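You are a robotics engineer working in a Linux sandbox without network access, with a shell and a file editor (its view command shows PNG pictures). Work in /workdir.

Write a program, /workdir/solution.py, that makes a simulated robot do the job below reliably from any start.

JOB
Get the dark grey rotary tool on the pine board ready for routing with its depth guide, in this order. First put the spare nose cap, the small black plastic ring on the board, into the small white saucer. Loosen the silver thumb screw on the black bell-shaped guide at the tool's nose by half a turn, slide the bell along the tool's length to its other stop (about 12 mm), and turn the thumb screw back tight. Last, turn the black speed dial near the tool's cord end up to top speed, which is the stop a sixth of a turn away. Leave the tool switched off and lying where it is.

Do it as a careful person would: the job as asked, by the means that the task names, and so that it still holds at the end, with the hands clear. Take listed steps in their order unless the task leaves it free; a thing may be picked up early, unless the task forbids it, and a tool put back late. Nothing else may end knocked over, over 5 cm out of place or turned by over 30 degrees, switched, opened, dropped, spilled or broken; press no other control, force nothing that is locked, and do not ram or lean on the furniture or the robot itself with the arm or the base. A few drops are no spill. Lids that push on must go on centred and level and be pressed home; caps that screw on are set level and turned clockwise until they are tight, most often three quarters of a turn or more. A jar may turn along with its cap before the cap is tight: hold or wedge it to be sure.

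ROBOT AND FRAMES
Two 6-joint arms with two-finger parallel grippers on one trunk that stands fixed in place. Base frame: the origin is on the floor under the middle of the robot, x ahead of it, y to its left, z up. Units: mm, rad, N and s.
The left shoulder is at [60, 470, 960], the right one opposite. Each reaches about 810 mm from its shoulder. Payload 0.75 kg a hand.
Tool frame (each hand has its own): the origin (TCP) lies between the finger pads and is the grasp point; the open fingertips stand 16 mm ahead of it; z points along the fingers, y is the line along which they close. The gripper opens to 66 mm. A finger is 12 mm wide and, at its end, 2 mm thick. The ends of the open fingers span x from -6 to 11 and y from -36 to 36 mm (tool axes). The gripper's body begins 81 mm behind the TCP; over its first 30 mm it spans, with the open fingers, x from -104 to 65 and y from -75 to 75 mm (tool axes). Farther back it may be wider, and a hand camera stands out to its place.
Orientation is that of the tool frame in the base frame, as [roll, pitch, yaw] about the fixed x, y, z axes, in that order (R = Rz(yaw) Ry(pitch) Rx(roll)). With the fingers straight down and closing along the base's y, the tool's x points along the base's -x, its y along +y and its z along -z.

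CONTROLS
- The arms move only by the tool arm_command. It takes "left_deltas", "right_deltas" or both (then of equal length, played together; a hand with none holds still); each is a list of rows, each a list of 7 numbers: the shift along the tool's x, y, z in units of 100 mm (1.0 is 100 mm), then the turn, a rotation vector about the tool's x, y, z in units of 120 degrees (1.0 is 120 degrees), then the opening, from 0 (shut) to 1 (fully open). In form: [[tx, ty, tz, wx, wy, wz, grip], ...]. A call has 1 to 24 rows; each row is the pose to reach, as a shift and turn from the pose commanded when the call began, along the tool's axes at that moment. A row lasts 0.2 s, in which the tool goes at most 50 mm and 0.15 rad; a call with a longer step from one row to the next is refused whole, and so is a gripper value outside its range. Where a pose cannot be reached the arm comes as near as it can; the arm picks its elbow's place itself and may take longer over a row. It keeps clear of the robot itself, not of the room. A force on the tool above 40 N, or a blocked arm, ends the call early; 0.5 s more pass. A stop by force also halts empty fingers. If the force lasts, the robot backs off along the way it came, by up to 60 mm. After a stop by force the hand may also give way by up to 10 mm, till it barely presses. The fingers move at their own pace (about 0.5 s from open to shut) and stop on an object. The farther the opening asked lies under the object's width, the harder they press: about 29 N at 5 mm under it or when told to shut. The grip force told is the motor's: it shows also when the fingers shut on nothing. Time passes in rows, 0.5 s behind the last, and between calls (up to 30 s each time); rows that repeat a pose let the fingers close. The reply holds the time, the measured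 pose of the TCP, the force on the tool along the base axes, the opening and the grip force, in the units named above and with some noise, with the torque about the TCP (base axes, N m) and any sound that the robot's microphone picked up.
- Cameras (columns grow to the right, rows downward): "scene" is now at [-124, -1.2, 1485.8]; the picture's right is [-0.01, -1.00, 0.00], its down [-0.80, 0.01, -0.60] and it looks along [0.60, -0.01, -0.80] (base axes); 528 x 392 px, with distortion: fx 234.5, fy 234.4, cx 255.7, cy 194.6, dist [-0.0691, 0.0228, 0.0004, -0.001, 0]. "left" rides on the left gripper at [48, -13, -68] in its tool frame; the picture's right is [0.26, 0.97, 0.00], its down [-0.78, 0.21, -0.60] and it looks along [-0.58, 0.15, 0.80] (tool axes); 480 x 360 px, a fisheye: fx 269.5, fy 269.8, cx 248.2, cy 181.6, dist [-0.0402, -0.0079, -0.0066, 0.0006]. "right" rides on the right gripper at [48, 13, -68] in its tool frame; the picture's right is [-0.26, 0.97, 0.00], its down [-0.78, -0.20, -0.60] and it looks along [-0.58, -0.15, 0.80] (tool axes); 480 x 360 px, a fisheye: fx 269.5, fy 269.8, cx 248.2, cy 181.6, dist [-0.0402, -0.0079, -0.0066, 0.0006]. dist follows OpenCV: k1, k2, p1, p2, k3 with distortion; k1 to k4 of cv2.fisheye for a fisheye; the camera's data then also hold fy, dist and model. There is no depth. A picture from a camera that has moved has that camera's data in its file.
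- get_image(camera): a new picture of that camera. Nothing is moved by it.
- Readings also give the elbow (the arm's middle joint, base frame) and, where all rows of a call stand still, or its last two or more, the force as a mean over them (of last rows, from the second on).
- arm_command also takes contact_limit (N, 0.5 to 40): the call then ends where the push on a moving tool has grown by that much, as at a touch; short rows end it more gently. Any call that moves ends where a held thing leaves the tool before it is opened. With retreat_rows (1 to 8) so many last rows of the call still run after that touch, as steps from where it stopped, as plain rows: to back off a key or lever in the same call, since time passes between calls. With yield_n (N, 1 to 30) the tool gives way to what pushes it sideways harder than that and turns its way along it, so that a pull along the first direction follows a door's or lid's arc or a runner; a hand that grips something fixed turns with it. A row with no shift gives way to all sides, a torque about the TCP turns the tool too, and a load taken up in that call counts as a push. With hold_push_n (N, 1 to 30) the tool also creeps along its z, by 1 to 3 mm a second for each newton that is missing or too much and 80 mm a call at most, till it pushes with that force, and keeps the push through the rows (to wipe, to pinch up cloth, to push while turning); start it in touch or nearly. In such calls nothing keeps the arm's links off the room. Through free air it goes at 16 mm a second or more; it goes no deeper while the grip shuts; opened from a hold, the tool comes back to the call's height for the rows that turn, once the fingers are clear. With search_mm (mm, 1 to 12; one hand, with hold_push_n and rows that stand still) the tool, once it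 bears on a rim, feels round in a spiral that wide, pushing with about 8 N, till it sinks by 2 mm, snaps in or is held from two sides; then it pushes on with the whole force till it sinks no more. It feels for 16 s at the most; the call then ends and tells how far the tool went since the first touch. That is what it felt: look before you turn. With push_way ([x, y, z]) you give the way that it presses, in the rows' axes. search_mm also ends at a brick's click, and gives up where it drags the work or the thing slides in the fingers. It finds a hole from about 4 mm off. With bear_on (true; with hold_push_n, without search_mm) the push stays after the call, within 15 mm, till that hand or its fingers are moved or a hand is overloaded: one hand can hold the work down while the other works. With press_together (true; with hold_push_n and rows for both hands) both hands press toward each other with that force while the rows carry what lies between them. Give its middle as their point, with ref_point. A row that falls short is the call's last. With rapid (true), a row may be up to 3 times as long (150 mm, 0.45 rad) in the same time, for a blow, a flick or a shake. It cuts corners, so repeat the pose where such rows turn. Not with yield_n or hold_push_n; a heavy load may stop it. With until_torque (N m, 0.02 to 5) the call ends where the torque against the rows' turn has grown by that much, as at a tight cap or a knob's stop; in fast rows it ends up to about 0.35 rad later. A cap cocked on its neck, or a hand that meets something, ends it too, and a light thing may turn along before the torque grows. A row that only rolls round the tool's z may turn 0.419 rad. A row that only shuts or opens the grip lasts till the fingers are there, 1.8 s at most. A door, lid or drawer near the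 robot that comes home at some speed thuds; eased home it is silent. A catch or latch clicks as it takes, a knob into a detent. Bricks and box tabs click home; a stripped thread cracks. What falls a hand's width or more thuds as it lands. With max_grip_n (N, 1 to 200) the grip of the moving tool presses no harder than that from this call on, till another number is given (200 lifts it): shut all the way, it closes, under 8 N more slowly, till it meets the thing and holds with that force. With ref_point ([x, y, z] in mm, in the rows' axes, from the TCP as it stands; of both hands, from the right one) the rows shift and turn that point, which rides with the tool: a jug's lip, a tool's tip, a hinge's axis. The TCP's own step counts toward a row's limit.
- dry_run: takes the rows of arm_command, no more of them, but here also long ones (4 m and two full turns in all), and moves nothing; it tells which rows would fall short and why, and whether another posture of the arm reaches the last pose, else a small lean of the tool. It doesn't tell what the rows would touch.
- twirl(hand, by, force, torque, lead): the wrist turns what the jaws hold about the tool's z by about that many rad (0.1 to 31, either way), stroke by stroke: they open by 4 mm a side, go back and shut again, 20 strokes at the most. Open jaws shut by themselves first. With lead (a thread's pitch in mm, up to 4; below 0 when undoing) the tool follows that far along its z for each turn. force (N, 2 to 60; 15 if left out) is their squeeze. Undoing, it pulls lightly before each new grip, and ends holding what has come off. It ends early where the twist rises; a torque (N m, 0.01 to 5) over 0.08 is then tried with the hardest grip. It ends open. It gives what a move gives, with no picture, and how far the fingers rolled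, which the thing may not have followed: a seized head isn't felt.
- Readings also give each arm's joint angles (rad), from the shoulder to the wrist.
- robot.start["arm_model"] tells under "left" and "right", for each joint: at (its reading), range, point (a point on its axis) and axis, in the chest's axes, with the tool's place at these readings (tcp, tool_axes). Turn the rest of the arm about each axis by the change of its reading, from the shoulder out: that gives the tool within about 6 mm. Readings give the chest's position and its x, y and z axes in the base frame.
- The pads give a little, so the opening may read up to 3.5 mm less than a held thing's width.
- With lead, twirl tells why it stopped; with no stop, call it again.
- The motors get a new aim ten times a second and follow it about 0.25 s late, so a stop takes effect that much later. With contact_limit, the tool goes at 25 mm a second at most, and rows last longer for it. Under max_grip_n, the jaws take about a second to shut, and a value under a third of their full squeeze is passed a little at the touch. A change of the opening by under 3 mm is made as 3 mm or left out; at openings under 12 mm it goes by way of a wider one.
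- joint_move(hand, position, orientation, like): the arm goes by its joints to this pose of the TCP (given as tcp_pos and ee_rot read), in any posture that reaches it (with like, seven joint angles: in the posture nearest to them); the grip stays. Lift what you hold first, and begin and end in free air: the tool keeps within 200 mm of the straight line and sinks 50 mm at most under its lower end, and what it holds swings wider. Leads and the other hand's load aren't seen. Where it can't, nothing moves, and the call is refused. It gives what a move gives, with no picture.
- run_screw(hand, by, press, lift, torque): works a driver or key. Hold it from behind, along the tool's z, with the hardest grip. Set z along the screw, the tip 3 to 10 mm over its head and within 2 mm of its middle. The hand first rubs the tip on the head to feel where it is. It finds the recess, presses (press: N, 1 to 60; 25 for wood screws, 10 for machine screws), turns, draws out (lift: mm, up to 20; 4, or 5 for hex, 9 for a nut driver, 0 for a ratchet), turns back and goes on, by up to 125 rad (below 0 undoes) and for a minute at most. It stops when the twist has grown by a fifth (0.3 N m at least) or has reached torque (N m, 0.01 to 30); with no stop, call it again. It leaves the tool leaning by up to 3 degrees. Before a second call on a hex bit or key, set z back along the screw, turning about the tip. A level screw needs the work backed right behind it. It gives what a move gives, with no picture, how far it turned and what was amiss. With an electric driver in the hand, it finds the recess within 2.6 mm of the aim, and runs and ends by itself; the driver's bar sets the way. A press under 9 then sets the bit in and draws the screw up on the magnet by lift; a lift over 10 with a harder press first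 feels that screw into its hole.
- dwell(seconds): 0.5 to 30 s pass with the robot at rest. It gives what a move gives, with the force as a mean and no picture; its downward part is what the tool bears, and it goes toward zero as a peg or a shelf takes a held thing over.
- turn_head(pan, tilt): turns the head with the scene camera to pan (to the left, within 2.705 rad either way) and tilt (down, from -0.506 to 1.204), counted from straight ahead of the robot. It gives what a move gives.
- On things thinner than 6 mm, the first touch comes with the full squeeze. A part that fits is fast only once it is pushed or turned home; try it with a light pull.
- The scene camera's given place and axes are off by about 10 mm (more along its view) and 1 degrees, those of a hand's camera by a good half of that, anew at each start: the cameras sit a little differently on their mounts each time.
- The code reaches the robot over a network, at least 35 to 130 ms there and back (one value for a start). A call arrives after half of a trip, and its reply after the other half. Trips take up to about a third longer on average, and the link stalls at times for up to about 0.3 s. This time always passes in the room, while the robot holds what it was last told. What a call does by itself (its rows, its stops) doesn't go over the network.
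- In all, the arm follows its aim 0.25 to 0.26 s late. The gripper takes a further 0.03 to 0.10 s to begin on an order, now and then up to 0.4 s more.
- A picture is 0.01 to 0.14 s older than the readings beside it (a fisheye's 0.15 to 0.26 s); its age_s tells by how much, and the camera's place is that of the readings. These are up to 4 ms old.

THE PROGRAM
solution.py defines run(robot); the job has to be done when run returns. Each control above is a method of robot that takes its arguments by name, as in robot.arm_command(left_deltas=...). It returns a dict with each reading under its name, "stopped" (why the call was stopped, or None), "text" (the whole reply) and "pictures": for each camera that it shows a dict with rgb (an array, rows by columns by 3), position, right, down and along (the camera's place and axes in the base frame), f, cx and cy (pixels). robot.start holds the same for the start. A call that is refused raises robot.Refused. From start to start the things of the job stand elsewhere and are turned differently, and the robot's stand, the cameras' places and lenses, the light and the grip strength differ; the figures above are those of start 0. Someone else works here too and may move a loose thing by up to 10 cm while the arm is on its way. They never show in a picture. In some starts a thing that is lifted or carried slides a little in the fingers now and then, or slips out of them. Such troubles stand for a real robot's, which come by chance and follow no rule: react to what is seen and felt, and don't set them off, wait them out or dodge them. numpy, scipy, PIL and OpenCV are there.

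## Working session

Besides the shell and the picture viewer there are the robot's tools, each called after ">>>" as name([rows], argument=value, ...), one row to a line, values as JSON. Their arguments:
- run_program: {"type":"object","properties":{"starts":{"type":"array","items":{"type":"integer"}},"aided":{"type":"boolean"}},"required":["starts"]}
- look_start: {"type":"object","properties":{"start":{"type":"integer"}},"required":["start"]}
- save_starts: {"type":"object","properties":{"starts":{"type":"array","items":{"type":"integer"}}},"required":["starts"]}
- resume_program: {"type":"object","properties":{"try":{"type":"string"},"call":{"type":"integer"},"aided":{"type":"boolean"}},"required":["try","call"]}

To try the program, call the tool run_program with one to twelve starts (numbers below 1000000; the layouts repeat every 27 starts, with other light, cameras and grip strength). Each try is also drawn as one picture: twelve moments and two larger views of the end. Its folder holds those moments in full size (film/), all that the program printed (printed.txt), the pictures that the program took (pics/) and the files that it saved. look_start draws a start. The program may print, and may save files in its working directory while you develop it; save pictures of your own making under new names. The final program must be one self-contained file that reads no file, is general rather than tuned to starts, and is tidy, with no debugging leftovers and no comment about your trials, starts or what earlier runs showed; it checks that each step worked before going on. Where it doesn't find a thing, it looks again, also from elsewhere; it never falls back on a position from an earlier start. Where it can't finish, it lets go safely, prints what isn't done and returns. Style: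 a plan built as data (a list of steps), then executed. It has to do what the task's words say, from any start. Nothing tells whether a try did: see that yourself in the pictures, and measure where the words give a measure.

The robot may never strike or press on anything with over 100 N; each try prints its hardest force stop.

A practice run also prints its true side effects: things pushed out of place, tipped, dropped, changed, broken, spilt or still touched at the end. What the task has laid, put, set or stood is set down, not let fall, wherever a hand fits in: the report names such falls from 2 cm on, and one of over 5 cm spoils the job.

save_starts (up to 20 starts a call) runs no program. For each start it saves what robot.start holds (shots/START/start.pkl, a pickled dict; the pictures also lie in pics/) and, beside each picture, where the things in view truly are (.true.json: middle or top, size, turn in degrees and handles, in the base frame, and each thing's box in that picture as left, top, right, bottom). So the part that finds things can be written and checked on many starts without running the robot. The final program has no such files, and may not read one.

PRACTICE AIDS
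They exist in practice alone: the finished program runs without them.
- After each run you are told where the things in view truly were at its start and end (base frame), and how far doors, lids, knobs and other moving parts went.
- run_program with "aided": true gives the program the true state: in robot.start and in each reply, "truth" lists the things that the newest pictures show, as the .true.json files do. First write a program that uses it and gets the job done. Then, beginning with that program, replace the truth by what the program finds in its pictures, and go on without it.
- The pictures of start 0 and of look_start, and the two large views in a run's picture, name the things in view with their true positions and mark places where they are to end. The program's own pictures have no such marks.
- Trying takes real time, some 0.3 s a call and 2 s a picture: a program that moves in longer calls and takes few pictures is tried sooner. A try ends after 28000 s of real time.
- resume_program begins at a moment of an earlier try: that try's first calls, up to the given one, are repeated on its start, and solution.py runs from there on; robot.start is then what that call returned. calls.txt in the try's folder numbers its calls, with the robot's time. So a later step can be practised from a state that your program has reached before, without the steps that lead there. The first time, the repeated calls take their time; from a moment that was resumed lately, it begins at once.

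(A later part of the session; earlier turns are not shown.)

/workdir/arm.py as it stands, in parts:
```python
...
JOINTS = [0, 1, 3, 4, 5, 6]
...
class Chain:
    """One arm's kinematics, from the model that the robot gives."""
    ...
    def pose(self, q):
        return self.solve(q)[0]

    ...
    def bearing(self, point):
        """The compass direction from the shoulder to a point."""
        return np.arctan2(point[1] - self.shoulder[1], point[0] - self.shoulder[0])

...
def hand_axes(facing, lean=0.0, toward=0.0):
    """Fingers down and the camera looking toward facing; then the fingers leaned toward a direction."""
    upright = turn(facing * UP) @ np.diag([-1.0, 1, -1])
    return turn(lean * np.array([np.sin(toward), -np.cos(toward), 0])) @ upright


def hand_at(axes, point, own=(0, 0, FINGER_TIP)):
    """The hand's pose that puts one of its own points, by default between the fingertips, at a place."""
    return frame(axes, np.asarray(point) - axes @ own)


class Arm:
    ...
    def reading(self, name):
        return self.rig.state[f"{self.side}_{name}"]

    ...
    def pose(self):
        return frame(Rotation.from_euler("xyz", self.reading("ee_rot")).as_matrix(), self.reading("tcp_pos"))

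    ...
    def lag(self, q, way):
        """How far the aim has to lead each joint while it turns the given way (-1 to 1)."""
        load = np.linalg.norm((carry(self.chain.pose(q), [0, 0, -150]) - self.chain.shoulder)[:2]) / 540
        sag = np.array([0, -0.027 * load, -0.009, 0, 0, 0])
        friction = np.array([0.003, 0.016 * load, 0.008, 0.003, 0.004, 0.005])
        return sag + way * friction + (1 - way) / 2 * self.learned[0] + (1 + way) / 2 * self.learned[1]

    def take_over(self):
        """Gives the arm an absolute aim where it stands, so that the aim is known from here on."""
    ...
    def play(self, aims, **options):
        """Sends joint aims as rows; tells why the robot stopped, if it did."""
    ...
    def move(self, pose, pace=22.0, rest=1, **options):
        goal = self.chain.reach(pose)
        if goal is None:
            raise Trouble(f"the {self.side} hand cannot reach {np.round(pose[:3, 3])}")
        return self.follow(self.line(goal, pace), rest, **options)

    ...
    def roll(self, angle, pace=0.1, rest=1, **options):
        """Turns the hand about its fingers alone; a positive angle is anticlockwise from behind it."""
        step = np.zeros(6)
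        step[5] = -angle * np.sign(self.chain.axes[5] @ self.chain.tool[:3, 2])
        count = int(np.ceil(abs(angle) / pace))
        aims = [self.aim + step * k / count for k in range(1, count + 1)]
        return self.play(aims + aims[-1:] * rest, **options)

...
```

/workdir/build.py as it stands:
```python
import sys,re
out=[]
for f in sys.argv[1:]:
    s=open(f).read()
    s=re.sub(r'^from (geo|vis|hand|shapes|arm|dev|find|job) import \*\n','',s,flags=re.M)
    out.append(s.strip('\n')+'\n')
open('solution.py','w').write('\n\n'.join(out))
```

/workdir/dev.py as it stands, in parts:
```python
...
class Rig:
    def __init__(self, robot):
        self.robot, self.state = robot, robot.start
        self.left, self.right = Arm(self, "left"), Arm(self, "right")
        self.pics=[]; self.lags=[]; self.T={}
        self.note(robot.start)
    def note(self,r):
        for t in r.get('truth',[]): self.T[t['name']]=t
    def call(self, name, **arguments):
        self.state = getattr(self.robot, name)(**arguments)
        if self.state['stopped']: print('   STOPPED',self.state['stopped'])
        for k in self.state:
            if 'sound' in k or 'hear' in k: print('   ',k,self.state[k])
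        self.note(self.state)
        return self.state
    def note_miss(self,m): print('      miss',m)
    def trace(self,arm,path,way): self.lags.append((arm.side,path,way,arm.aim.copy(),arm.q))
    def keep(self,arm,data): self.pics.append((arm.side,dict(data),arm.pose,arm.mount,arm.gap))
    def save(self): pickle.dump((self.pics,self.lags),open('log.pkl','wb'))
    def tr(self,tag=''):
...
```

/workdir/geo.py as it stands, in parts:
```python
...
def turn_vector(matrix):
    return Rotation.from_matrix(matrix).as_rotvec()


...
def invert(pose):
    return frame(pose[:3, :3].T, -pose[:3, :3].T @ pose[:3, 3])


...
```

```bash
cd /workdir && head -110 runs/008_start1/printed.txt | cut -c1-200
```

```text
mount [ 1.21 -0.88  5.74  0.01  0.    0.01] 1.0
  see x [ 4.   -3.13 -2.2 ] [-2.12 -0.42  1.59] slide -0.0 share 0.83 0.68 knob in hand [ 4.83  3.36 66.57] gap 66.0 tipz [79.49 82.18 79.21 81.9 ]
lean 0.0
  see x [ 1.96  0.92 -1.85] [-0.29 -0.31  0.25] slide 0.0 share 0.88 0.88 knob in hand [ 1.67  0.54 30.77] gap 29.9 tipz [44.13 45.67 44.52 46.06]
  see x [0.9  0.27 0.17] [-0.02 -0.06  0.05] slide 0.0 share 0.83 0.74 knob in hand [ 1.88  0.88 17.32] gap 29.9 tipz [30.71 32.24 31.06 32.58]
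      miss [-0.   -0.91  0.18]
      miss [-0.5   0.65 -0.81]
      miss [ 0.03  0.34 -1.11]
      miss [ 0.24  0.22 -0.31]
  see x [ 0.2   0.28 -0.28] [0.15 0.14 0.03] slide 0.0 share 0.81 0.70 knob in hand [ 2.16  0.7  12.22] gap 29.9 tipz [25.78 27.03 26.07 27.32]
      miss [ 0.77 -0.14 -0.23]
  see x [-0.38 -0.25 -0.13] [ 0.09 -0.11 -0.03] slide 0.0 share 0.81 0.68 knob in hand [ 1.92  0.19 13.07] gap 13.6 tipz [27.   27.53 27.34 27.87]
gripped t 27.3 | screw 0.1 [460.0, 77.0, 838.0] [-0.01, 0.03, 1.0] bell 0.0 dial 120.0 tool [460.0, 186.0, 805.0] -180.0
   gripf 14.8 [-0.41, -0.13, -0.03]
   M [0.19, 0.33, -0.04] 13.6 lag5 0.008
turned t 29.3 | screw 18.7 [459.0, 77.0, 838.0] [-0.01, 0.03, 1.0] bell 0.0 dial 120.0 tool [460.0, 186.0, 805.0] 180.0
   M [-0.28, -0.37, -0.04] 13.6 lag5 0.005
turned t 30.9 | screw 37.9 [458.0, 77.0, 839.0] [-0.02, 0.03, 1.0] bell 0.0 dial 120.0 tool [459.0, 186.0, 806.0] 180.0
   M [-0.33, -0.37, -0.06] 13.6 lag5 0.006
turned t 32.5 | screw 57.6 [459.0, 77.0, 838.0] [-0.02, 0.03, 1.0] bell 0.0 dial 120.0 tool [459.0, 186.0, 806.0] -180.0
  see x [-0.79 -1.26  0.37] [ 0.74  0.08 -0.17] slide 0.0 share 0.83 0.85 knob in hand [ 1.25 -0.11 14.12] gap 13.6 tipz [28.13 28.74 28.08 28.69]
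  see x [ 1.    0.46 -0.58] [-0.48  0.17  0.16] slide 0.0 share 0.78 0.65 knob in hand [ 2.8   0.17 14.26] gap 25.5 tipz [27.99 28.92 28.26 29.19]
open t 36.9 | screw 57.6 [460.0, 77.0, 838.0] [0.0, 0.03, 1.0] bell 0.0 dial 120.0 tool [460.0, 186.0, 805.0] 180.0
      miss [ 0.07  0.33 -2.26]
      miss [ 0.57 -0.17 -0.06]
  see x [-0.55  0.03 -0.44] [-0.18 -0.04 -0.16] slide 0.0 share 0.81 0.68 knob in hand [ 2.1   0.09 13.79] gap 13.9 tipz [27.72 28.28 28.01 28.56]
gripped t 40.8 | screw 57.9 [459.0, 77.0, 838.0] [0.0, 0.03, 1.0] bell 0.0 dial 120.0 tool [460.0, 186.0, 806.0] 180.0
   gripf 14.3 [-0.25, -0.38, -0.03]
   M [-0.24, -0.18, -0.07] 13.9 lag5 0.007
turned t 42.6 | screw 77.7 [460.0, 76.0, 838.0] [-0.01, 0.02, 1.0] bell 0.0 dial 120.0 tool [460.0, 185.0, 806.0] -180.0
   M [-0.2, -0.15, -0.05] 13.9 lag5 0.004
turned t 44.2 | screw 98.4 [459.0, 76.0, 838.0] [-0.01, 0.02, 1.0] bell 0.1 dial 120.0 tool [460.0, 185.0, 806.0] -180.0
   M [-0.29, -0.27, -0.07] 13.9 lag5 0.006
turned t 45.8 | screw 118.6 [459.0, 76.0, 838.0] [-0.02, 0.03, 1.0] bell 0.2 dial 120.0 tool [460.0, 185.0, 806.0] -180.0
  see x [-1.24 -0.55  0.57] [ 0.66 -0.1   0.14] slide 0.0 share 0.81 0.95 knob in hand [ 1.56  0.01 14.69] gap 13.9 tipz [28.7  29.32 28.61 29.23]
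  see x [ 0.8   0.89 -0.69] [-0.52  0.17 -0.02] slide 0.0 share 0.76 0.67 knob in hand [ 2.25  0.08 15.79] gap 25.8 tipz [29.51 30.5  29.77 30.75]
open t 50.3 | screw 118.6 [460.0, 76.0, 838.0] [0.0, 0.02, 1.0] bell 0.2 dial 120.0 tool [460.0, 185.0, 806.0] -180.0
      miss [ 0.12 -0.23 -3.79]
      miss [-0.41  0.3  -3.68]
      miss [-0.31  0.2  -3.28]
      miss [-0.31 -0.11 -3.08]
      miss [-0.18 -0.2  -2.88]
      miss [-0.08 -0.31 -2.68]
      miss [ 0.11 -0.19 -1.28]
  see x [ 0.19 -0.55 -0.25] [-0.24  0.06  0.07] slide 0.0 share 0.84 0.73 knob in hand [ 3.48 -0.04 15.6 ] gap 13.9 tipz [29.52 30.1  29.73 30.31]
gripped t 60.4 | screw 118.6 [460.0, 76.0, 838.0] [0.0, 0.02, 1.0] bell 0.2 dial 120.0 tool [460.0, 185.0, 806.0] -180.0
   gripf 14.6 [-0.25, -0.4, 0.0]
   M [-0.24, -0.3, -0.02] 13.9 lag5 0.008
turned t 62.2 | screw 138.2 [460.0, 76.0, 838.0] [-0.01, 0.02, 1.0] bell 0.3 dial 120.0 tool [460.0, 185.0, 806.0] -180.0
   M [-0.26, -0.24, -0.08] 13.9 lag5 0.005
turned t 63.8 | screw 158.6 [459.0, 76.0, 838.0] [-0.02, 0.02, 1.0] bell 0.4 dial 120.0 tool [460.0, 185.0, 806.0] -180.0
   M [-0.28, -0.27, -0.08] 13.9 lag5 0.005
turned t 65.4 | screw 178.6 [459.0, 76.0, 838.0] [-0.02, 0.03, 1.0] bell 0.6 dial 120.0 tool [460.0, 185.0, 806.0] -180.0
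  see x [-1.3  -1.21  0.21] [ 0.65 -0.07 -0.13] slide 0.0 share 0.86 0.95 knob in hand [ 2.94 -0.03 16.51] gap 13.9 tipz [30.59 31.15 30.44 31.  ]
  see x [ 1.    0.58 -0.03] [-0.32 -0.06  0.34] slide 0.0 share 0.78 0.67 knob in hand [ 2.37 -0.34 14.62] gap 25.8 tipz [28.35 29.37 28.57 29.59]
open t 69.8 | screw 178.6 [460.0, 76.0, 838.0] [0.0, 0.02, 1.0] bell 0.6 dial 120.0 tool [460.0, 185.0, 806.0] -180.0
      miss [-0.29 -0.24 -2.62]
      miss [ 0.54 -0.86  0.58]
      miss [ 0.54 -0.86  0.48]
      miss [ 0.33 -0.64  0.28]
  see x [-0.08  0.01 -0.05] [-0.12 -0.07 -0.21] slide 0.0 share 0.76 0.65 knob in hand [ 2.72 -0.09 13.97] gap 13.6 tipz [27.93 28.46 28.13 28.67]
gripped t 76.6 | screw 178.6 [460.0, 76.0, 838.0] [0.0, 0.02, 1.0] bell 0.6 dial 120.0 tool [460.0, 185.0, 806.0] -180.0
   gripf 14.7 [-0.25, -0.39, 0.03]
   M [-0.21, -0.28, -0.16] 13.9 lag5 0.008
turned t 78.4 | screw 180.0 [459.0, 76.0, 838.0] [-0.03, 0.03, 1.0] bell 0.7 dial 120.0 tool [460.0, 185.0, 806.0] -180.0
   M [-0.33, -0.24, -0.14] 13.6 lag5 0.011
turned t 80.0 | screw 180.0 [457.0, 76.0, 838.0] [-0.06, 0.03, 1.0] bell 0.7 dial 120.0 tool [459.0, 185.0, 806.0] -180.0
   M [-0.22, -0.14, -0.08] 13.9 lag5 0.011
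turned t 81.6 | screw 180.0 [455.0, 75.0, 839.0] [-0.09, 0.03, 1.0] bell 0.8 dial 120.0 tool [458.0, 185.0, 806.0] -180.0
  see x [-0.34 -2.18 -1.69] [ 0.73 -0.02  0.06] slide 0.0 share 0.67 0.24 knob in hand [ 4.55  0.6  14.2 ] gap 13.9 tipz [28.3  28.82 28.15 28.68]
  see x [2.91 1.06 1.  ] [-0.58  0.19  0.16] slide 0.0 share 0.76 0.70 knob in hand [ 2.36  0.06 14.16] gap 25.8 tipz [27.88 28.92 28.06 29.1 ]
open t 86.2 | screw 180.0 [461.0, 75.0, 838.0] [0.0, 0.02, 1.0] bell 0.8 dial 120.0 tool [460.0, 185.0, 806.0] -180.0
      miss [ 0.1  -0.13 -2.16]
      miss [ 0.21 -0.13 -0.56]
      miss [ 0.15 -3.99  0.15]
      miss [ 1.06 -1.53 -0.74]
  see x [-1.71  0.55 -0.91] [ 0.16 -0.36 -0.48] slide 1.6 share 0.86 0.74 knob in hand [ 3.17  0.13 14.92] gap 13.3 tipz [28.87 29.37 29.09 29.59]
pull t 92.1 | screw 179.9 [459.0, 73.0, 839.0] [-0.01, 0.03, 1.0] bell 1.3 dial 120.0 tool [460.0, 183.0, 806.0] 180.0
      miss [ 0.12 -3.99  0.17]
      miss [ 0.71 -1.71 -0.81]
  see x [-0.3   0.21 -0.37] [-0.1  -0.29 -0.22] slide 1.1 share 0.66 0.32 knob in hand [ 5.81  1.1  15.44] gap 13.3 tipz [29.29 29.83 29.49 30.02]
pull t 94.3 | screw 180.0 [458.0, 70.0, 840.0] [-0.02, 0.04, 1.0] bell 3.5 dial 120.0 tool [460.0, 182.0, 807.0] 180.0
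      miss [ 0.1  -3.99  0.19]
      miss [ 0.91 -1.4  -0.59]
  see x [-1.24  1.67 -0.79] [-0.62 -0.19  0.1 ] slide 1.6 share 0.56 0.33 knob in hand [ 7.04  1.66 14.58] gap 13.3 tipz [28.37 29.03 28.5  29.16]
pull t 96.5 | screw 179.8 [458.0, 67.0, 841.0] [-0.02, 0.04, 1.0] bell 6.6 dial 120.0 tool [459.0, 182.0, 807.0] 180.0
      miss [ 0.11 -3.99  0.21]
      miss [ 0.72 -2.   -0.68]
  lost 0.5306122448979592
  see x [ 0.06  0.91 -1.59] [-0.1  -1.26  0.12] slide 2.0 share 0.54 0.42 knob in hand [ 9.03  2.39 13.37] gap 13.3 tipz [26.91 27.67 27.16 27.92]
pull t 98.8 | screw 179.8 [457.0, 65.0, 842.0] [-0.03, 0.04, 1.0] bell 9.0 dial 120.0 tool [459.0, 182.0, 807.0] 180.0
  lost 0.4426229508196721
  see x [-2.38  1.67 -3.35] [-0.48  0.82 -0.84] slide 2.6 share 0.55 0.60 knob in hand [7.79 0.17 9.87] gap 30.3 tipz [23.14 24.96 23.27 25.09]
open t 100.7 | screw 179.8 [459.0, 64.0, 838.0] [0.0, 0.02, 1.0] bell 8.6 dial 120.0 tool [460.0, 182.0, 806.0] 180.0
```

```bash
cd /workdir && python3 - <<'E'
s=open('dev.py').read()
s=s.replace("        self.note(self.state)\n        return self.state","        self.note(self.state)\n        self.hist.append((name,self.state['time_s'],[a.q for a in(self.left,self.right)],[None if a.aim is None else a.aim.copy() for a in (self.left,self.right)]))\n        return self.state")
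s=s.replace("self.pics=[];","self.pics=[]; self.hist=[];").replace("pickle.dump((self.pics,self.lags),","pickle.dump((self.pics,self.lags,self.hist),")
open('dev.py','w').write(s)
E
cat > e6.py <<'E'
from dev import *
def run(robot):
    rig=Rig(robot)
    L,R=rig.left,rig.right
    L.take_over(); R.take_over()
    R.move(hand_at(hand_axes(0),[300,-450,1020]))
    for P in ([460,77,900],[400,170,900]):
        b=L.chain.bearing(P)
        L.move(hand_at(hand_axes(b),P))
        print('learned',L.learned*1000)
        for j,vals in((1,[-27,-20,-14,-9,-27,-34,-40,-45]),(2,[-9,-4,0,4,-9,-14,-18,-22])):
            for v in vals:
                L.learned[:]=0
                q=L.q; z=L.pose[2,3]; aim=q+L.lag(q,0); aim[j]=q[j]+v/1000
                out=[]
                L.play([aim]); out.append((L.q-q)[1:3]*1000)
                rig.call('dwell',seconds=3); out.append((L.q-q)[1:3]*1000)
                L.roll(0.6); L.roll(-0.6); out.append((L.q-q)[1:3]*1000)
                print('joint',j,'lag',v,*out,'dz %.1f'%(L.pose[2,3]-z),'model',L.lag(q,0)[1:3]*1000)
    # stop behaviour
    q=L.q; a0=L.aim.copy(); print('z',L.pose[2,3])
    base=invert(L.chain.pose(L.aim))
    r=rig.call('arm_command',left_deltas=[[0,0,0,0,0,0.04*k,1] for k in range(1,8)],until_torque=0.02); print(r['text'][:300]); print('z',L.pose[2,3],(L.q-q)*1000)
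    r=rig.call('arm_command',left_deltas=[[0.03*k,0,0,0,0,0,1] for k in range(1,8)],contact_limit=0.5); print(r['text'][:300]); print('z',L.pose[2,3],(L.q-q)*1000)
    rig.call('dwell',seconds=2); print('z',L.pose[2,3],(L.q-q)*1000)
    r=rig.call('arm_command',left_deltas=[[0,0,0,0,0,0,1]]*3);  print('z',L.pose[2,3],(L.q-q)*1000)
    L.take_over(); print('z',L.pose[2,3],(L.q-q)*1000, rig.state['time_s'])
E
python3 build.py geo.py vis.py hand.py shapes.py arm.py dev.py e6.py
```

```text
(no output)
```

>>> run_program(starts=[1], aided=true)

```text
start 1: the program ran to its end; ended at 292 s after 138 calls; force stops 0; side effects: none; picture: runs/009_start1/film.png
truly, at the start (base frame, mm): nose cap middle [515.0, -26.0, 786.0], turned 90.0 degrees; oil saucer middle [348.0, 194.0, 794.0], turned 69.0 degrees; depth guide thumb screw middle [460.0, 77.0, 838.0], turned to 0.0 degrees (shut 0.0, open 180.0); depth guide bell middle [460.0, 60.0, 812.0], slid to -0.0 (shut 0.0, open 12.0); rotary tool speed dial middle [460.0, 223.0, 835.0], turned to 120.0 degrees (shut 0.0, open 180.0); collet wrench middle [410.0, -37.0, 780.0], turned 99.0 degrees; rotary tool power switch middle [460.0, 189.0, 834.0], slid to 0.0 (shut 0.0, open 13.0); spiral cutting bit middle [459.0, -8.0, 780.0], turned 163.0 degrees; disc grinding stone middle [478.0, -34.0, 785.0], turned -74.0 degrees; rotary tool middle [460.0, 186.0, 805.0], turned -180.0 degrees; depth guide middle [460.0, 79.0, 808.0], turned -180.0 degrees; shaft lock button middle [460.0, 106.0, 825.0], slid to -0.0 (shut 0.0, open 3.0); pine board middle [437.0, 133.0, 769.0], turned 104.0 degrees; polishing compound block middle [690.0, 350.0, 771.0], turned 96.0 degrees; sanding block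 middle [690.0, 490.0, 775.0], turned 170.0 degrees
truly, at the end (base frame, mm): nose cap middle [515.0, -26.0, 786.0], turned 90.0 degrees; oil saucer middle [348.0, 194.0, 794.0], turned 69.0 degrees; depth guide thumb screw middle [460.0, 77.0, 838.0], turned to 0.0 degrees (shut 0.0, open 180.0); depth guide bell middle [460.0, 60.0, 812.0], slid to -0.0 (shut 0.0, open 12.0); rotary tool speed dial middle [460.0, 223.0, 835.0], turned to 120.0 degrees (shut 0.0, open 180.0); shaft lock button middle [460.0, 106.0, 825.0], slid to -0.0 (shut 0.0, open 3.0); rotary tool power switch middle [460.0, 189.0, 834.0], slid to 0.0 (shut 0.0, open 13.0); depth guide middle [460.0, 79.0, 808.0], turned -180.0 degrees; collet nut middle [460.0, 74.0, 809.0], turned to 0.0 degrees (shut 0.0, open 180.0); router bit middle [460.0, 61.0, 809.0], turned -180.0 degrees; rotary tool middle [460.0, 186.0, 805.0], turned -180.0 degrees; pine board middle [437.0, 133.0, 769.0], turned 104.0 degrees; spiral cutting bit middle [459.0, -8.0, 780.0], turned 163.0 degrees; collet wrench middle [410.0, -37.0, 780.0], turned 99.0 degrees; disc grinding stone middle [478.0, -34.0, 785.0], turned -74.0 degrees; polishing compound block middle [690.0, 350.0, 771.0], turned 96.0 degrees
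truly, parts that move: depth guide thumb screw turns from 0 (shut) to 180 (open) degrees: 0 at the start, 0 to 0 on the way, 0 at the end; depth guide bell slides from 0 (shut) to 12 (open) mm: -0 at the start, -0 to -0 on the way, -0 at the end; rotary tool speed dial turns from 0 (shut) to 180 (open) degrees: 120 at the start, 120 to 120 on the way, 120 at the end; rotary tool power switch slides from 0 (shut) to 13 (open) mm: 0 at the start, 0 to 0 on the way, 0 at the end; shaft lock button slides from 0 (shut) to 3 (open) mm: -0 at the start, -0 to -0 on the way, -0 at the end; collet nut turns from 0 (shut) to 180 (open) degrees: 0 at the start, 0 to 0 on the way, 0 at the end
0.  ]]
joint 1 lag -27 [-0.35  0.21] [ 0.28 -3.64] [-1.68 -6.82] dz 2.7 model [-22.76  -9.  ]
joint 1 lag -20 [ 0.43 -2.81] [ 0.82 -5.19] [ 0.21 -7.35] dz 2.0 model [-22.79  -9.  ]
joint 1 lag -14 [-0.21 -0.71] [ 0.72 -5.01] [ 1.7  -7.96] dz 1.5 model [-22.85  -9.  ]
joint 1 lag -9 [ 1.01 -1.97] [ 1.37 -3.59] [ 2.99 -6.55] dz 0.5 model [-22.9  -9. ]
joint 1 lag -27 [-0.48 -3.77] [-1.13 -4.43] [-1.18 -6.81] dz 2.5 model [-22.96  -9.  ]
joint 1 lag -34 [ 0.02 -6.61] [ -0.79 -10.16] [ -2.37 -10.73] dz 4.2 model [-22.99  -9.  ]
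joint 1 lag -40 [ 0.72 -7.02] [-1.12 -9.56] [ -2.02 -11.18] dz 4.2 model [-23.04  -9.  ]
joint 1 lag -45 [ -0.81 -10.77] [ -1.9  -13.45] [ -3.64 -12.9 ] dz 5.5 model [-23.1  -9. ]
joint 2 lag -9 [-0.28 -4.26] [-0.64 -8.05] [  1.52 -13.  ] dz 3.1 model [-23.15  -9.  ]
joint 2 lag -4 [-0.81  0.97] [-0.6  -2.42] [-0.96 -4.94] dz 1.9 model [-23.22  -9.  ]
joint 2 lag 0 [-0.2  -0.48] [-1.   -0.86] [-1.41  0.21] dz 0.6 model [-23.23  -9.  ]
joint 2 lag 4 [-0.47 -0.63] [ 0.34 -1.64] [ 1.23 -1.41] dz -0.2 model [-23.22  -9.  ]
joint 2 lag -9 [-0.38 -7.23] [ -0.65 -12.52] [  0.96 -16.01] dz 4.3 model [-23.23  -9.  ]
joint 2 lag -14 [-0.31 -4.52] [ -0.92 -13.16] [ -0.46 -16.19] dz 5.1 model [-23.31  -9.  ]
joint 2 lag -18 [  0.49 -10.89] [ -0.76 -12.14] [ -0.81 -18.49] dz 6.0 model [-23.39  -9.  ]
joint 2 lag -22 [  0.2  -14.47] [  0.01 -21.2 ] [  0.45 -23.34] dz 7.0 model [-23.47  -9.  ]
z 963.9
time_s: 286.2
left_tcp_pos: [406.5, 127.9, 964.3]
left_ee_rot: [3.095, 0.089, 1.932]
left_contact_force: [3.4, -2.8, 2.1]
left_moment: [0.24, 0.12, 0.02]
left_finger_gap: 66.0
left_grasp_force: 0.1
left_joint angles: [0.782, 0.398, 0.0, 1.342, -0.007, 1.302, -0.424]
left_elbow: [181.1, 349.1, 1213.0
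z 964.3 [   0.15    0.6    -2.22    1.93    0.35 -591.76]
   STOPPED stopped in row 2 (left hand): the force on the tool changed by as much as was asked; the commanded pose now lies on the row's line, as far along as the tool got
time_s: 287.3
left_tcp_pos: [406.1, 128.2, 962.6]
left_ee_rot: [3.096, 0.087, 1.93]
left_contact_force: [-3.8, 3.1, -2.9]
left_moment: [-0.02, -0.14, -0.03]
left_finger_gap: 66.0
left_grasp_force: 0.1
left_joint angles: [0.782, 0.398, 0.0, 1.347, -0.005, 1.299, -0.428]
left_elbow: [182.0, 350.2, 121
z 962.6 [   0.17    1.42    2.08    2.21   -2.56 -593.86]
z 962.9 [  -0.33    0.73    2.27    3.12   -3.88 -594.52]
z 963.0 [  -0.48    0.92    1.64    3.13   -3.43 -594.67]
z 963.1 [  -0.13    1.12    0.87    2.24   -1.05 -594.18] 291.9
```

```bash
cd /workdir && head -22 runs/009_start1/printed.txt | cut -c1-200
```

```text
learned [[ 0.    0.   -4.2   0.    0.    0.46]
 [-0.34  4.2   0.    0.    4.2   0.  ]]
joint 1 lag -27 [3.28 6.56] [ 0.87 12.04] [-0.79  2.14] dz -0.2 model [-27.91  -9.  ]
joint 1 lag -20 [ 1.21 -7.23] [ 1.62 -8.  ] [ 0.27 -1.46] dz 0.3 model [-27.9  -9. ]
joint 1 lag -14 [ 1.82 -1.04] [ 1.24 -2.64] [ 2.56 -5.75] dz 0.3 model [-27.91  -9.  ]
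joint 1 lag -9 [-0.42  0.78] [ 1.24 -0.32] [4.45 1.04] dz -2.8 model [-27.94  -9.  ]
joint 1 lag -27 [ 1.01 -4.85] [ 1.49 -3.73] [-0.57 -5.59] dz 2.0 model [-27.97  -9.  ]
joint 1 lag -34 [ 0.44 -9.11] [  0.53 -13.26] [ -0.23 -11.49] dz 3.6 model [-27.97  -9.  ]
joint 1 lag -40 [-0.36 -0.64] [-3.11 -0.47] [-2.5 -7.2] dz 3.6 model [-27.99  -9.  ]
joint 1 lag -45 [-0.83 -9.03] [-1.81 -9.81] [-5.42 -5.99] dz 4.9 model [-27.99  -9.  ]
joint 2 lag -9 [ 0.9  -2.34] [-0.26 -2.13] [  2.52 -12.53] dz 2.4 model [-27.97  -9.  ]
joint 2 lag -4 [-2.51  5.06] [-1.41  4.28] [-2.09  1.94] dz 0.6 model [-28.  -9.]
joint 2 lag 0 [ 0.42 -0.85] [-0.15 -0.12] [ 0.07 -2.62] dz 0.7 model [-27.98  -9.  ]
joint 2 lag 4 [0.2  1.23] [-1.03  4.08] [-1.19  1.43] dz 0.2 model [-27.97  -9.  ]
joint 2 lag -9 [-1.63  3.42] [-1.58  1.98] [-2.34 -9.39] dz 4.2 model [-27.95  -9.  ]
joint 2 lag -14 [  2.46 -25.57] [  2.19 -29.  ] [  3.37 -25.09] dz 5.8 model [-27.95  -9.  ]
joint 2 lag -18 [ -0.87 -16.54] [  0.42 -22.13] [  0.41 -32.05] dz 9.6 model [-28.  -9.]
joint 2 lag -22 [  0.81 -25.7 ] [ -0.16 -29.  ] [ -0.43 -30.5 ] dz 9.7 model [-28.01  -9.  ]
learned [[-1.49 -3.16  0.    0.    0.72 -1.61]
 [ 0.    0.    1.73  0.    0.    0.  ]]
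joint 1 lag -27 [-0.35  0.21] [ 0.28 -3.64] [-1.68 -6.82] dz 2.7 model [-22.76  -9.  ]
joint 1 lag -20 [ 0.43 -2.81] [ 0.82 -5.19] [ 0.21 -7.35] dz 2.0 model [-22.79  -9.  ]
```

```bash
cd /workdir && python3 - <<'E'
s=open('dev.py').read()
s=s.replace("self.hist.append((name,self.state['time_s'],[a.q for a in(self.left,self.right)],[None if a.aim is None else a.aim.copy() for a in (self.left,self.right)]))",
"self.hist.append((name,self.state['time_s'],[(a.q,np.array(a.reading('joint angles'))[JOINTS],a.pose,None if a.aim is None else a.aim.copy()) for a in(self.left,self.right)]))")
open('dev.py','w').write(s)
E
cat > e6.py <<'E'
from dev import *
def run(robot):
    rig=Rig(robot)
    L,R=rig.left,rig.right
    L.take_over(); R.take_over()
    R.move(hand_at(hand_axes(0),[300,-450,1020]))
    for P in ([480,77,900],):
        b=L.chain.bearing(P)
        L.move(hand_at(hand_axes(b),P))
        L.learned[:]=0
        q=L.q; a0=q+L.lag(q,0); a0[2]=q[2]
        for j,vals in((2,[0,-5,-10,-15,-20,-15,-10,-5,0,5,10,5,0]),(4,[4,8,12,8,4,0]),(0,[2,4,6,4,2,0]),(1,[-10,-20,-30,-20,-10,0,10,20,30,20,10,0])):
            for v in vals:
                aim=a0.copy(); aim[j]+=v/1000
                out=[]
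                def rd(): out.append('%6.1f/%5.0f'%((L.q-q)[j]*1000,(np.array(L.reading('joint angles'))[JOINTS]-q)[j]*1000))
                L.play([aim]); rd()
                for k in range(4): rig.call('dwell',seconds=1); rd()
                print('joint',j,'aim',v,*out,'z %.1f'%L.pose[2,3])
    rig.save()
    import json; print(json.dumps(robot.start['arm_model']['left']))
E
python3 build.py geo.py vis.py hand.py shapes.py arm.py dev.py e6.py
```

```text
(no output)
```

>>> run_program(starts=[1])

```text
start 1: the program ran to its end; ended at 279 s after 189 calls; force stops 0; side effects: none; picture: runs/010_start1/film.png
truly, at the start (base frame, mm): nose cap middle [515.0, -26.0, 786.0], turned 90.0 degrees; oil saucer middle [348.0, 194.0, 794.0], turned 69.0 degrees; depth guide thumb screw middle [460.0, 77.0, 838.0], turned to 0.0 degrees (shut 0.0, open 180.0); depth guide bell middle [460.0, 60.0, 812.0], slid to -0.0 (shut 0.0, open 12.0); rotary tool speed dial middle [460.0, 223.0, 835.0], turned to 120.0 degrees (shut 0.0, open 180.0); collet wrench middle [410.0, -37.0, 780.0], turned 99.0 degrees; rotary tool power switch middle [460.0, 189.0, 834.0], slid to 0.0 (shut 0.0, open 13.0); spiral cutting bit middle [459.0, -8.0, 780.0], turned 163.0 degrees; disc grinding stone middle [478.0, -34.0, 785.0], turned -74.0 degrees; rotary tool middle [460.0, 186.0, 805.0], turned -180.0 degrees; depth guide middle [460.0, 79.0, 808.0], turned -180.0 degrees; shaft lock button middle [460.0, 106.0, 825.0], slid to -0.0 (shut 0.0, open 3.0); pine board middle [437.0, 133.0, 769.0], turned 104.0 degrees; polishing compound block middle [690.0, 350.0, 771.0], turned 96.0 degrees; sanding block middle [690.0, 490.0, 775.0], turned 170.0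 degrees
truly, at the end (base frame, mm): nose cap middle [515.0, -26.0, 786.0], turned 90.0 degrees; oil saucer middle [348.0, 194.0, 794.0], turned 69.0 degrees; depth guide thumb screw middle [460.0, 77.0, 838.0], turned to 0.0 degrees (shut 0.0, open 180.0); depth guide bell middle [460.0, 60.0, 812.0], slid to -0.0 (shut 0.0, open 12.0); rotary tool speed dial middle [460.0, 223.0, 835.0], turned to 120.0 degrees (shut 0.0, open 180.0); shaft lock button middle [460.0, 106.0, 825.0], slid to -0.0 (shut 0.0, open 3.0); collet nut middle [460.0, 74.0, 809.0], turned to 0.0 degrees (shut 0.0, open 180.0); depth guide middle [460.0, 79.0, 808.0], turned -180.0 degrees; router bit middle [460.0, 61.0, 809.0], turned -180.0 degrees; rotary tool power switch middle [460.0, 189.0, 834.0], slid to 0.0 (shut 0.0, open 13.0); rotary tool middle [460.0, 186.0, 805.0], turned -180.0 degrees; spiral cutting bit middle [459.0, -8.0, 780.0], turned 163.0 degrees; pine board middle [437.0, 133.0, 769.0], turned 104.0 degrees; disc grinding stone middle [478.0, -34.0, 785.0], turned -74.0 degrees; collet wrench middle [410.0, -37.0, 780.0], turned 99.0 degrees; rotary tool cord middle [762.0, -9.0, 769.0]
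truly, parts that move: depth guide thumb screw turns from 0 (shut) to 180 (open) degrees: 0 at the start, 0 to 0 on the way, 0 at the end; depth guide bell slides from 0 (shut) to 12 (open) mm: -0 at the start, -0 to -0 on the way, -0 at the end; rotary tool speed dial turns from 0 (shut) to 180 (open) degrees: 120 at the start, 120 to 120 on the way, 120 at the end; rotary tool power switch slides from 0 (shut) to 13 (open) mm: 0 at the start, 0 to 0 on the way, 0 at the end; shaft lock button slides from 0 (shut) to 3 (open) mm: -0 at the start, -0 to -0 on the way, -0 at the end; collet nut turns from 0 (shut) to 180 (open) degrees: 0 at the start, 0 to 0 on the way, 0 at the end
21 z 922.1
joint 4 aim 4   19.7/   17   18.4/   17   17.5/   17   17.6/   17   17.2/   17 z 921.4
joint 4 aim 0   15.1/   16   15.2/   14   15.4/   14   15.5/   14   15.1/   14 z 920.9
joint 0 aim 2    1.4/    0    1.5/    0    1.4/    2    1.5/    2    1.6/    2 z 917.9
joint 0 aim 4    1.6/    2    1.8/    2    2.0/    2    2.2/    2    2.4/    2 z 918.1
joint 0 aim 6    3.0/    4    4.1/    4    5.2/    5    5.3/    5    5.5/    5 z 918.4
joint 0 aim 4    5.5/    5    5.6/    5    5.6/    5    5.6/    5    5.4/    5 z 918.4
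joint 0 aim 2    5.4/    5    4.8/    5    4.7/    5    4.6/    5    4.3/    4 z 916.4
joint 0 aim 0    3.9/    4    2.7/    4    2.5/    4    2.8/    2    2.8/    2 z 917.6
joint 1 aim -10   -2.8/   -2   -2.9/   -2   -2.0/   -2   -4.2/   -2   -3.9/   -2 z 919.3
joint 1 aim -20   -4.5/   -2   -2.0/   -4   -4.3/   -4   -6.2/   -4   -4.3/   -5 z 921.0
joint 1 aim -30   -7.3/   -7   -8.4/   -9   -9.9/   -9   -7.9/  -11  -11.7/  -11 z 921.7
joint 1 aim -20  -10.3/  -11  -11.9/  -12  -13.4/  -12  -12.6/  -12  -12.3/  -14 z 922.8
joint 1 aim -10  -15.1/  -14  -13.2/  -12  -13.5/  -12  -12.3/  -12  -14.4/  -12 z 925.6
joint 1 aim 0  -11.1/  -12  -13.9/  -12  -11.9/  -12  -12.9/  -12  -13.7/  -12 z 922.2
joint 1 aim 10   -6.4/   -5    5.3/    2    3.0/    3    3.7/    3    4.4/    3 z 920.9
joint 1 aim 20    0.6/    3    3.0/    3    4.2/    5    4.2/    5    4.8/    5 z 912.0
joint 1 aim 30    6.8/    7    7.4/    7    8.0/    9    8.6/    9    8.5/    9 z 909.0
joint 1 aim 20    9.2/    9    8.8/    9    7.5/    9   10.4/    9   10.3/    9 z 908.0
joint 1 aim 10   10.7/    9   10.3/    9   11.7/    9    7.3/    9    8.6/    9 z 909.8
joint 1 aim 0    8.5/    9    8.4/    7    7.8/    7    7.3/    5    3.9/    5 z 910.1
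{"at": [0.40143, 0.13038, 0.0, 1.41651, -0.00105, 1.60762, 0.39968], "range": [[-3.05433, 3.05433], [-1.81514, 1.22173], [0.0, 0.0], [0.03491, 3.10669], [-3.05433, 3.05433], [-1.8326, 2.19911], [-3.05433, 3.05433]], "point": [[60.0, 470.0, -48.0], [60.0, 470.0, 0.0], [60.0, 470.0, 0.0], [150.3, 431.7, 289.7], [334.3, 353.6, 294.5], [426.3, 314.5, 296.9], [425.1, 315.1, 192.1]], "axis": [[0.0, 0.0, -1.0], [0.3908, 0.9205, 0.0], [0.0, 0.0, 0.0], [0.3908, 0.9205, 0.0], [-0.9202, 0.3906, -0.0239], [0.3907, 0.9205, 0.0011], [0.0115, -0.0061, 0.9999]], "slides": [false, false, false, false, false, false, false], "tcp": [424.1, 315.7, 97.1], "tool_axes": [[-0.9999, 0.001, 0.0107], [0.001, 1.0, 0.0061], [-0.0107, 0.0061, -0.9999]]}
```

```bash
cd /workdir && head -19 runs/010_start1/printed.txt | cut -c1-200; python3 - <<'E'
import pickle,numpy as np
from arm import *
np.set_printoptions(precision=2,suppress=True,linewidth=200)
pics,lags,hist=pickle.load(open('runs/010_start1/log.pkl','rb'))
st=pickle.load(open('shots/1/start.pkl','rb')); ch=Chain(st,'left')
E=[]
for n,t,arms in hist[5:]:
    q,raw,pose,aim=arms[0]; P=ch.pose(raw)
    E.append(np.r_[pose[:3,3]-P[:3,3],turn_vector(pose[:3,:3]@P[:3,:3].T)*1000,(q-raw)*1000])
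E=np.array(E); print(E.mean(0),E.std(0)); print(E[:12])
print(st['chest position'],st['chest axes'])
E
```

```text
joint 2 aim 0    8.9/    9    5.5/   12    8.2/   12    8.3/   14    9.5/   14 z 913.7
joint 2 aim -5    8.6/   14    7.6/   14   11.6/   12    7.9/   12    5.7/   11 z 915.5
joint 2 aim -10   -9.5/   -9   -7.1/   -9   -7.1/   -9   -6.6/   -9   -6.6/   -9 z 921.0
joint 2 aim -15  -10.0/   -3   -7.2/   -3   -5.0/   -2   -5.0/   -2   -3.2/   -0 z 919.5
joint 2 aim -20   -5.2/   -7   -9.1/   -9   -8.0/   -9  -10.2/  -10  -13.6/  -10 z 922.6
joint 2 aim -15   -9.4/   -9  -12.4/   -9  -10.8/   -7   -8.5/   -7   -8.0/   -5 z 921.7
joint 2 aim -10   -4.1/   -3   -5.9/   -2   -0.9/   -2    0.7/   -0   -0.6/   -0 z 920.1
joint 2 aim -5   -3.0/   -0    1.1/   -0    2.7/   -0   -3.1/   -0   -1.5/   -0 z 920.2
joint 2 aim 0   -6.7/   -3   -4.8/   -5  -10.6/   -7  -14.1/   -9  -15.8/   -9 z 922.3
joint 2 aim 5   -3.6/   -0    1.1/    4    4.4/    5    0.3/    5    3.6/    7 z 917.8
joint 2 aim 10   25.7/   23   12.1/   18    8.1/   16   13.7/   14   11.7/   14 z 915.7
joint 2 aim 5    4.0/    2   -0.2/   -0   -1.7/   -2   -5.1/   -3   -6.7/   -3 z 920.0
joint 2 aim 0  -15.4/  -10  -18.9/  -14  -23.7/  -15  -23.7/  -17  -25.5/  -17 z 923.4
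joint 4 aim 4   10.7/    9   10.5/    9    8.1/    9    6.7/    7    5.4/    7 z 917.8
joint 4 aim 8    8.6/    5    8.1/    5    6.6/    5    6.5/    5    5.9/    5 z 916.6
joint 4 aim 12   13.3/   14   12.6/   14   15.3/   14   11.4/   16   13.3/   16 z 918.7
joint 4 aim 8   20.3/   19   19.4/   21   22.0/   21   23.4/   21   19.1/   21 z 922.1
joint 4 aim 4   19.7/   17   18.4/   17   17.5/   17   17.6/   17   17.2/   17 z 921.4
joint 4 aim 0   15.1/   16   15.2/   14   15.4/   14   15.5/   14   15.1/   14 z 920.9
[ 0.02 -0.02  0.17 -0.09  0.06 -0.34 -0.02  0.32 -1.19  0.1   0.85 -0.36] [0.26 0.31 0.39 1.01 0.96 0.81 0.6  1.56 2.88 0.49 2.   0.63]
[[ 0.17 -0.01 -0.07  1.17  0.75 -0.17 -0.07  3.41 -6.28 -0.34  4.21 -0.26]
 [ 0.07  0.09 -0.17  1.17  0.75 -0.17 -0.08  2.14 -3.52 -0.34  2.72 -0.27]
 [ 0.34 -0.16  0.42 -0.2  -0.71 -0.17 -0.08  2.13 -5.49 -0.34  2.71 -0.27]
 [ 0.24 -0.16  0.42 -0.2  -0.71 -0.17  0.04  1.51 -4.3  -0.34  2.14 -0.15]
 [ 0.11  0.3   0.63  1.16  0.75 -0.19 -0.4   1.61 -5.19 -0.34  4.92 -0.59]
 [ 0.24  0.09 -0.02  1.16  0.75 -0.18 -0.28  3.27 -6.2  -0.34  4.27 -0.47]
 [ 0.08  0.33 -0.32  1.16  0.76 -0.18 -0.4   0.66 -0.2  -0.33  0.89 -0.6 ]
 [ 0.18  0.23 -0.02  1.16  0.76 -0.18 -0.39  2.04 -3.85 -0.33  3.16 -0.59]
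 [ 0.24 -0.02  0.18  0.48  0.03 -0.18 -0.14  2.29 -5.   -0.33  3.06 -0.34]
 [ 0.12 -0.17 -0.2  -0.22 -0.69 -0.15  0.19  0.5  -0.28 -0.32 -0.87  0.  ]
 [ 0.02 -0.07 -0.2  -0.22 -0.69 -0.15  0.18 -0.77  2.16 -0.32 -2.04 -0.01]
 [ 0.02 -0.07 -0.2  -0.22 -0.69 -0.15  0.18 -0.77  2.16 -0.32 -2.04 -0.01]]
[-0.1, -0.1, 959.9] [[1.0, 0.0, 0.0], [0.0, 1.0, 0.0], [0.0, 0.0, 1.0]]
```

```bash
cd /workdir && cat > e6.py <<'E'
from dev import *
def run(robot):
    rig=Rig(robot)
    L,R=rig.left,rig.right
    L.take_over(); R.take_over()
    R.move(hand_at(hand_axes(0),[300,-450,1020]))
    raw=lambda: np.array(L.reading('joint angles'))[JOINTS]
    for P in ([480,77,900],[400,170,900]):
        b=L.chain.bearing(P)
        L.move(hand_at(hand_axes(b),P))
        L.learned[:]=0
        q=L.q; a0=q+L.lag(q,0); a0[2]=q[2]; r0=raw(); print(r0)
        L.play([a0])
        def jm():
            pose=L.chain.pose(a0)
            rig.call("joint_move", hand='left', position=pose[:3, 3].tolist(),orientation=Rotation.from_matrix(pose[:3, :3]).as_euler("xyz").tolist(),like=list(L.reading("joint angles")))
        for name,f in (('dwell',lambda:rig.call('dwell',seconds=1)),('zero',lambda:L.play([a0]*2)),('jm',jm),('zero',lambda:L.play([a0]*2))):
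            o=[];t0=rig.state['time_s']
            for k in range(25): f(); o.append(np.r_[(raw()-r0)*1000,L.pose[2,3]-P[2]-16])
            o=np.array(o); print(name,'dt',(rig.state['time_s']-t0)/25)
            for j in (0,1,2,4,6): print('  ',j,' '.join('%3.0f'%x for x in o[:,j]))
    rig.save()
E
python3 build.py geo.py vis.py hand.py shapes.py arm.py dev.py e6.py
```

```text
(no output)
```

>>> run_program(starts=[1], aided=true)

```text
start 1: the program ran to its end; ended at 235 s after 207 calls; force stops 0; side effects: none; picture: runs/011_start1/film.png
truly, at the start (base frame, mm): nose cap middle [515.0, -26.0, 786.0], turned 90.0 degrees; oil saucer middle [348.0, 194.0, 794.0], turned 69.0 degrees; depth guide thumb screw middle [460.0, 77.0, 838.0], turned to 0.0 degrees (shut 0.0, open 180.0); depth guide bell middle [460.0, 60.0, 812.0], slid to -0.0 (shut 0.0, open 12.0); rotary tool speed dial middle [460.0, 223.0, 835.0], turned to 120.0 degrees (shut 0.0, open 180.0); collet wrench middle [410.0, -37.0, 780.0], turned 99.0 degrees; rotary tool power switch middle [460.0, 189.0, 834.0], slid to 0.0 (shut 0.0, open 13.0); spiral cutting bit middle [459.0, -8.0, 780.0], turned 163.0 degrees; disc grinding stone middle [478.0, -34.0, 785.0], turned -74.0 degrees; rotary tool middle [460.0, 186.0, 805.0], turned -180.0 degrees; depth guide middle [460.0, 79.0, 808.0], turned -180.0 degrees; shaft lock button middle [460.0, 106.0, 825.0], slid to -0.0 (shut 0.0, open 3.0); pine board middle [437.0, 133.0, 769.0], turned 104.0 degrees; polishing compound block middle [690.0, 350.0, 771.0], turned 96.0 degrees; sanding block middle [690.0, 490.0, 775.0], turned 170.0 degrees
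truly, at the end (base frame, mm): nose cap middle [515.0, -26.0, 786.0], turned 90.0 degrees; oil saucer middle [348.0, 194.0, 794.0], turned 69.0 degrees; depth guide thumb screw middle [460.0, 77.0, 838.0], turned to 0.0 degrees (shut 0.0, open 180.0); depth guide bell middle [460.0, 60.0, 812.0], slid to -0.0 (shut 0.0, open 12.0); rotary tool speed dial middle [460.0, 223.0, 835.0], turned to 120.0 degrees (shut 0.0, open 180.0); rotary tool power switch middle [460.0, 189.0, 834.0], slid to 0.0 (shut 0.0, open 13.0); shaft lock button middle [460.0, 106.0, 825.0], slid to -0.0 (shut 0.0, open 3.0); rotary tool middle [460.0, 186.0, 805.0], turned -180.0 degrees; depth guide middle [460.0, 79.0, 808.0], turned -180.0 degrees; collet nut middle [460.0, 74.0, 809.0], turned to 0.0 degrees (shut 0.0, open 180.0); pine board middle [437.0, 133.0, 769.0], turned 104.0 degrees; router bit middle [460.0, 61.0, 809.0], turned -180.0 degrees; spiral cutting bit middle [459.0, -8.0, 780.0], turned 163.0 degrees; collet wrench middle [410.0, -37.0, 780.0], turned 99.0 degrees; disc grinding stone middle [478.0, -34.0, 785.0], turned -74.0 degrees; polishing compound block middle [690.0, 350.0, 771.0], turned 96.0 degrees
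truly, parts that move: depth guide thumb screw turns from 0 (shut) to 180 (open) degrees: 0 at the start, 0 to 0 on the way, 0 at the end; depth guide bell slides from 0 (shut) to 12 (open) mm: -0 at the start, -0 to -0 on the way, -0 at the end; rotary tool speed dial turns from 0 (shut) to 180 (open) degrees: 120 at the start, 120 to 120 on the way, 120 at the end; rotary tool power switch slides from 0 (shut) to 13 (open) mm: 0 at the start, 0 to 0 on the way, 0 at the end; shaft lock button slides from 0 (shut) to 3 (open) mm: -0 at the start, -0 to -0 on the way, -0 at the end; collet nut turns from 0 (shut) to 180 (open) degrees: 0 at the start, 0 to 0 on the way, 0 at the end
  5   5   5   5   5   5   5   5   5   5   5   5   5   5   5
   4   2   2   2   2   2   2   2   2   2   2   2   2   2   2   2   2   2   2   2   2   2   2   2   2   2
   6   4   4   4   4   4   4   4   4   4   4   4   4   4   4   4   4   4   4   4   4   4   4   4   4   3
[ 0.72  0.4   1.51  0.    1.23 -0.  ]
dwell dt 1.6
   0   0   0   0   0   0   0  -2  -2  -2  -2  -2  -2  -2  -2  -2  -2  -2  -2  -2  -2  -2  -2  -2  -2  -2
   1   0   0   0   0   0   0   0   0   0   0   0   0   0   0   0   0   0   0   0   0   0   0   0   0   0
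   2   0   0   0   0  -2  -2  -2  -2  -2  -2  -2  -2  -2  -2  -2  -2  -2  -2  -2  -2  -2  -2  -2  -2  -2
   4   5   5   7   7   7   7   7   7   7   7   7   7   7   7   7   7   7   7   7   7   7   7   7   7   7
   6  -1  -1  -1  -1  -1  -1  -1  -1  -0  -0  -0  -0  -0  -0  -0  -0  -0  -0  -0  -0  -0  -0  -0  -0  -0
zero dt 1.0119999999999993
   0  -2  -2  -2  -2  -2  -2  -2  -2  -2  -2  -2  -2  -2  -2  -2  -2  -2  -2  -2  -2  -2  -2  -2  -2  -2
   1   0   0   0   0   0   0   0   0   0   0   0   0   0  -2  -2  -2  -2  -2  -2  -2  -2  -2  -2  -2  -2
   2  -2  -2  -2  -2  -2  -2  -2  -2  -2  -2  -2  -2  -2  -2  -2  -2  -2  -2  -2  -2  -2  -2  -2  -2  -2
   4   7   7   9   9   9   9   9   9   9   9   9   9   9   9   9   9   9   9   9   9   9   9   9   9   9
   6  -0  -0  -0  -0  -0  -0  -0  -0   0   0   0   0   0   0   0   0   0   0   0   0   0   0   0   0   0
jm dt 0.8120000000000005
   0  -2  -2  -2  -2  -2  -2   0   0   0   0   0   0   0   0   0   0   0   0   0   0   0   0   0   0   0
   1  -2  -2  -2  -2  -2  -2  -2  -2  -2  -2  -2  -2  -2  -2  -2  -2  -2  -2  -2  -2  -2  -2  -2  -2  -2
   2  -2  -2  -2  -2   0   0   0   0   0   0   0   2   2   2   2   2   2   2   0   0   0   0   0   0   0
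   4   9   7   7   7   7   7   7   7   7   7   7   7   7   7   7   7   7   7   7   7   7   7   7   7   7
   6   0  -0  -0  -0  -0  -0  -0  -1  -1  -1  -1  -1  -1  -1  -1  -1  -1  -1  -1  -1  -1  -1  -1  -1  -1
zero dt 1.0120000000000005
   0   0   0   0   0   0   0   0   0   0   0   0   0   0   0   0   0   0   0   0   0   0   0   0   0   0
   1  -2  -2  -2  -2  -2  -2  -2  -2  -2  -2  -2  -2  -2  -2  -2  -2  -2  -2  -2  -2  -2  -2  -2  -2  -2
   2   0   0   0   0   0   0   0   0   0   0   0   0   0   0   0   0   0   0   0   0   0   0   0   0   0
   4   7   7   7   7   7   7   7   7   7   7   7   7   7   7   7   7   7   7   7   7   7   7   7   7   7
   6  -1  -1  -1  -1  -1  -1  -1  -1  -1  -1  -1  -1  -0  -0  -0  -0  -0  -0  -0  -0  -0  -0  -0  -0  -0
```

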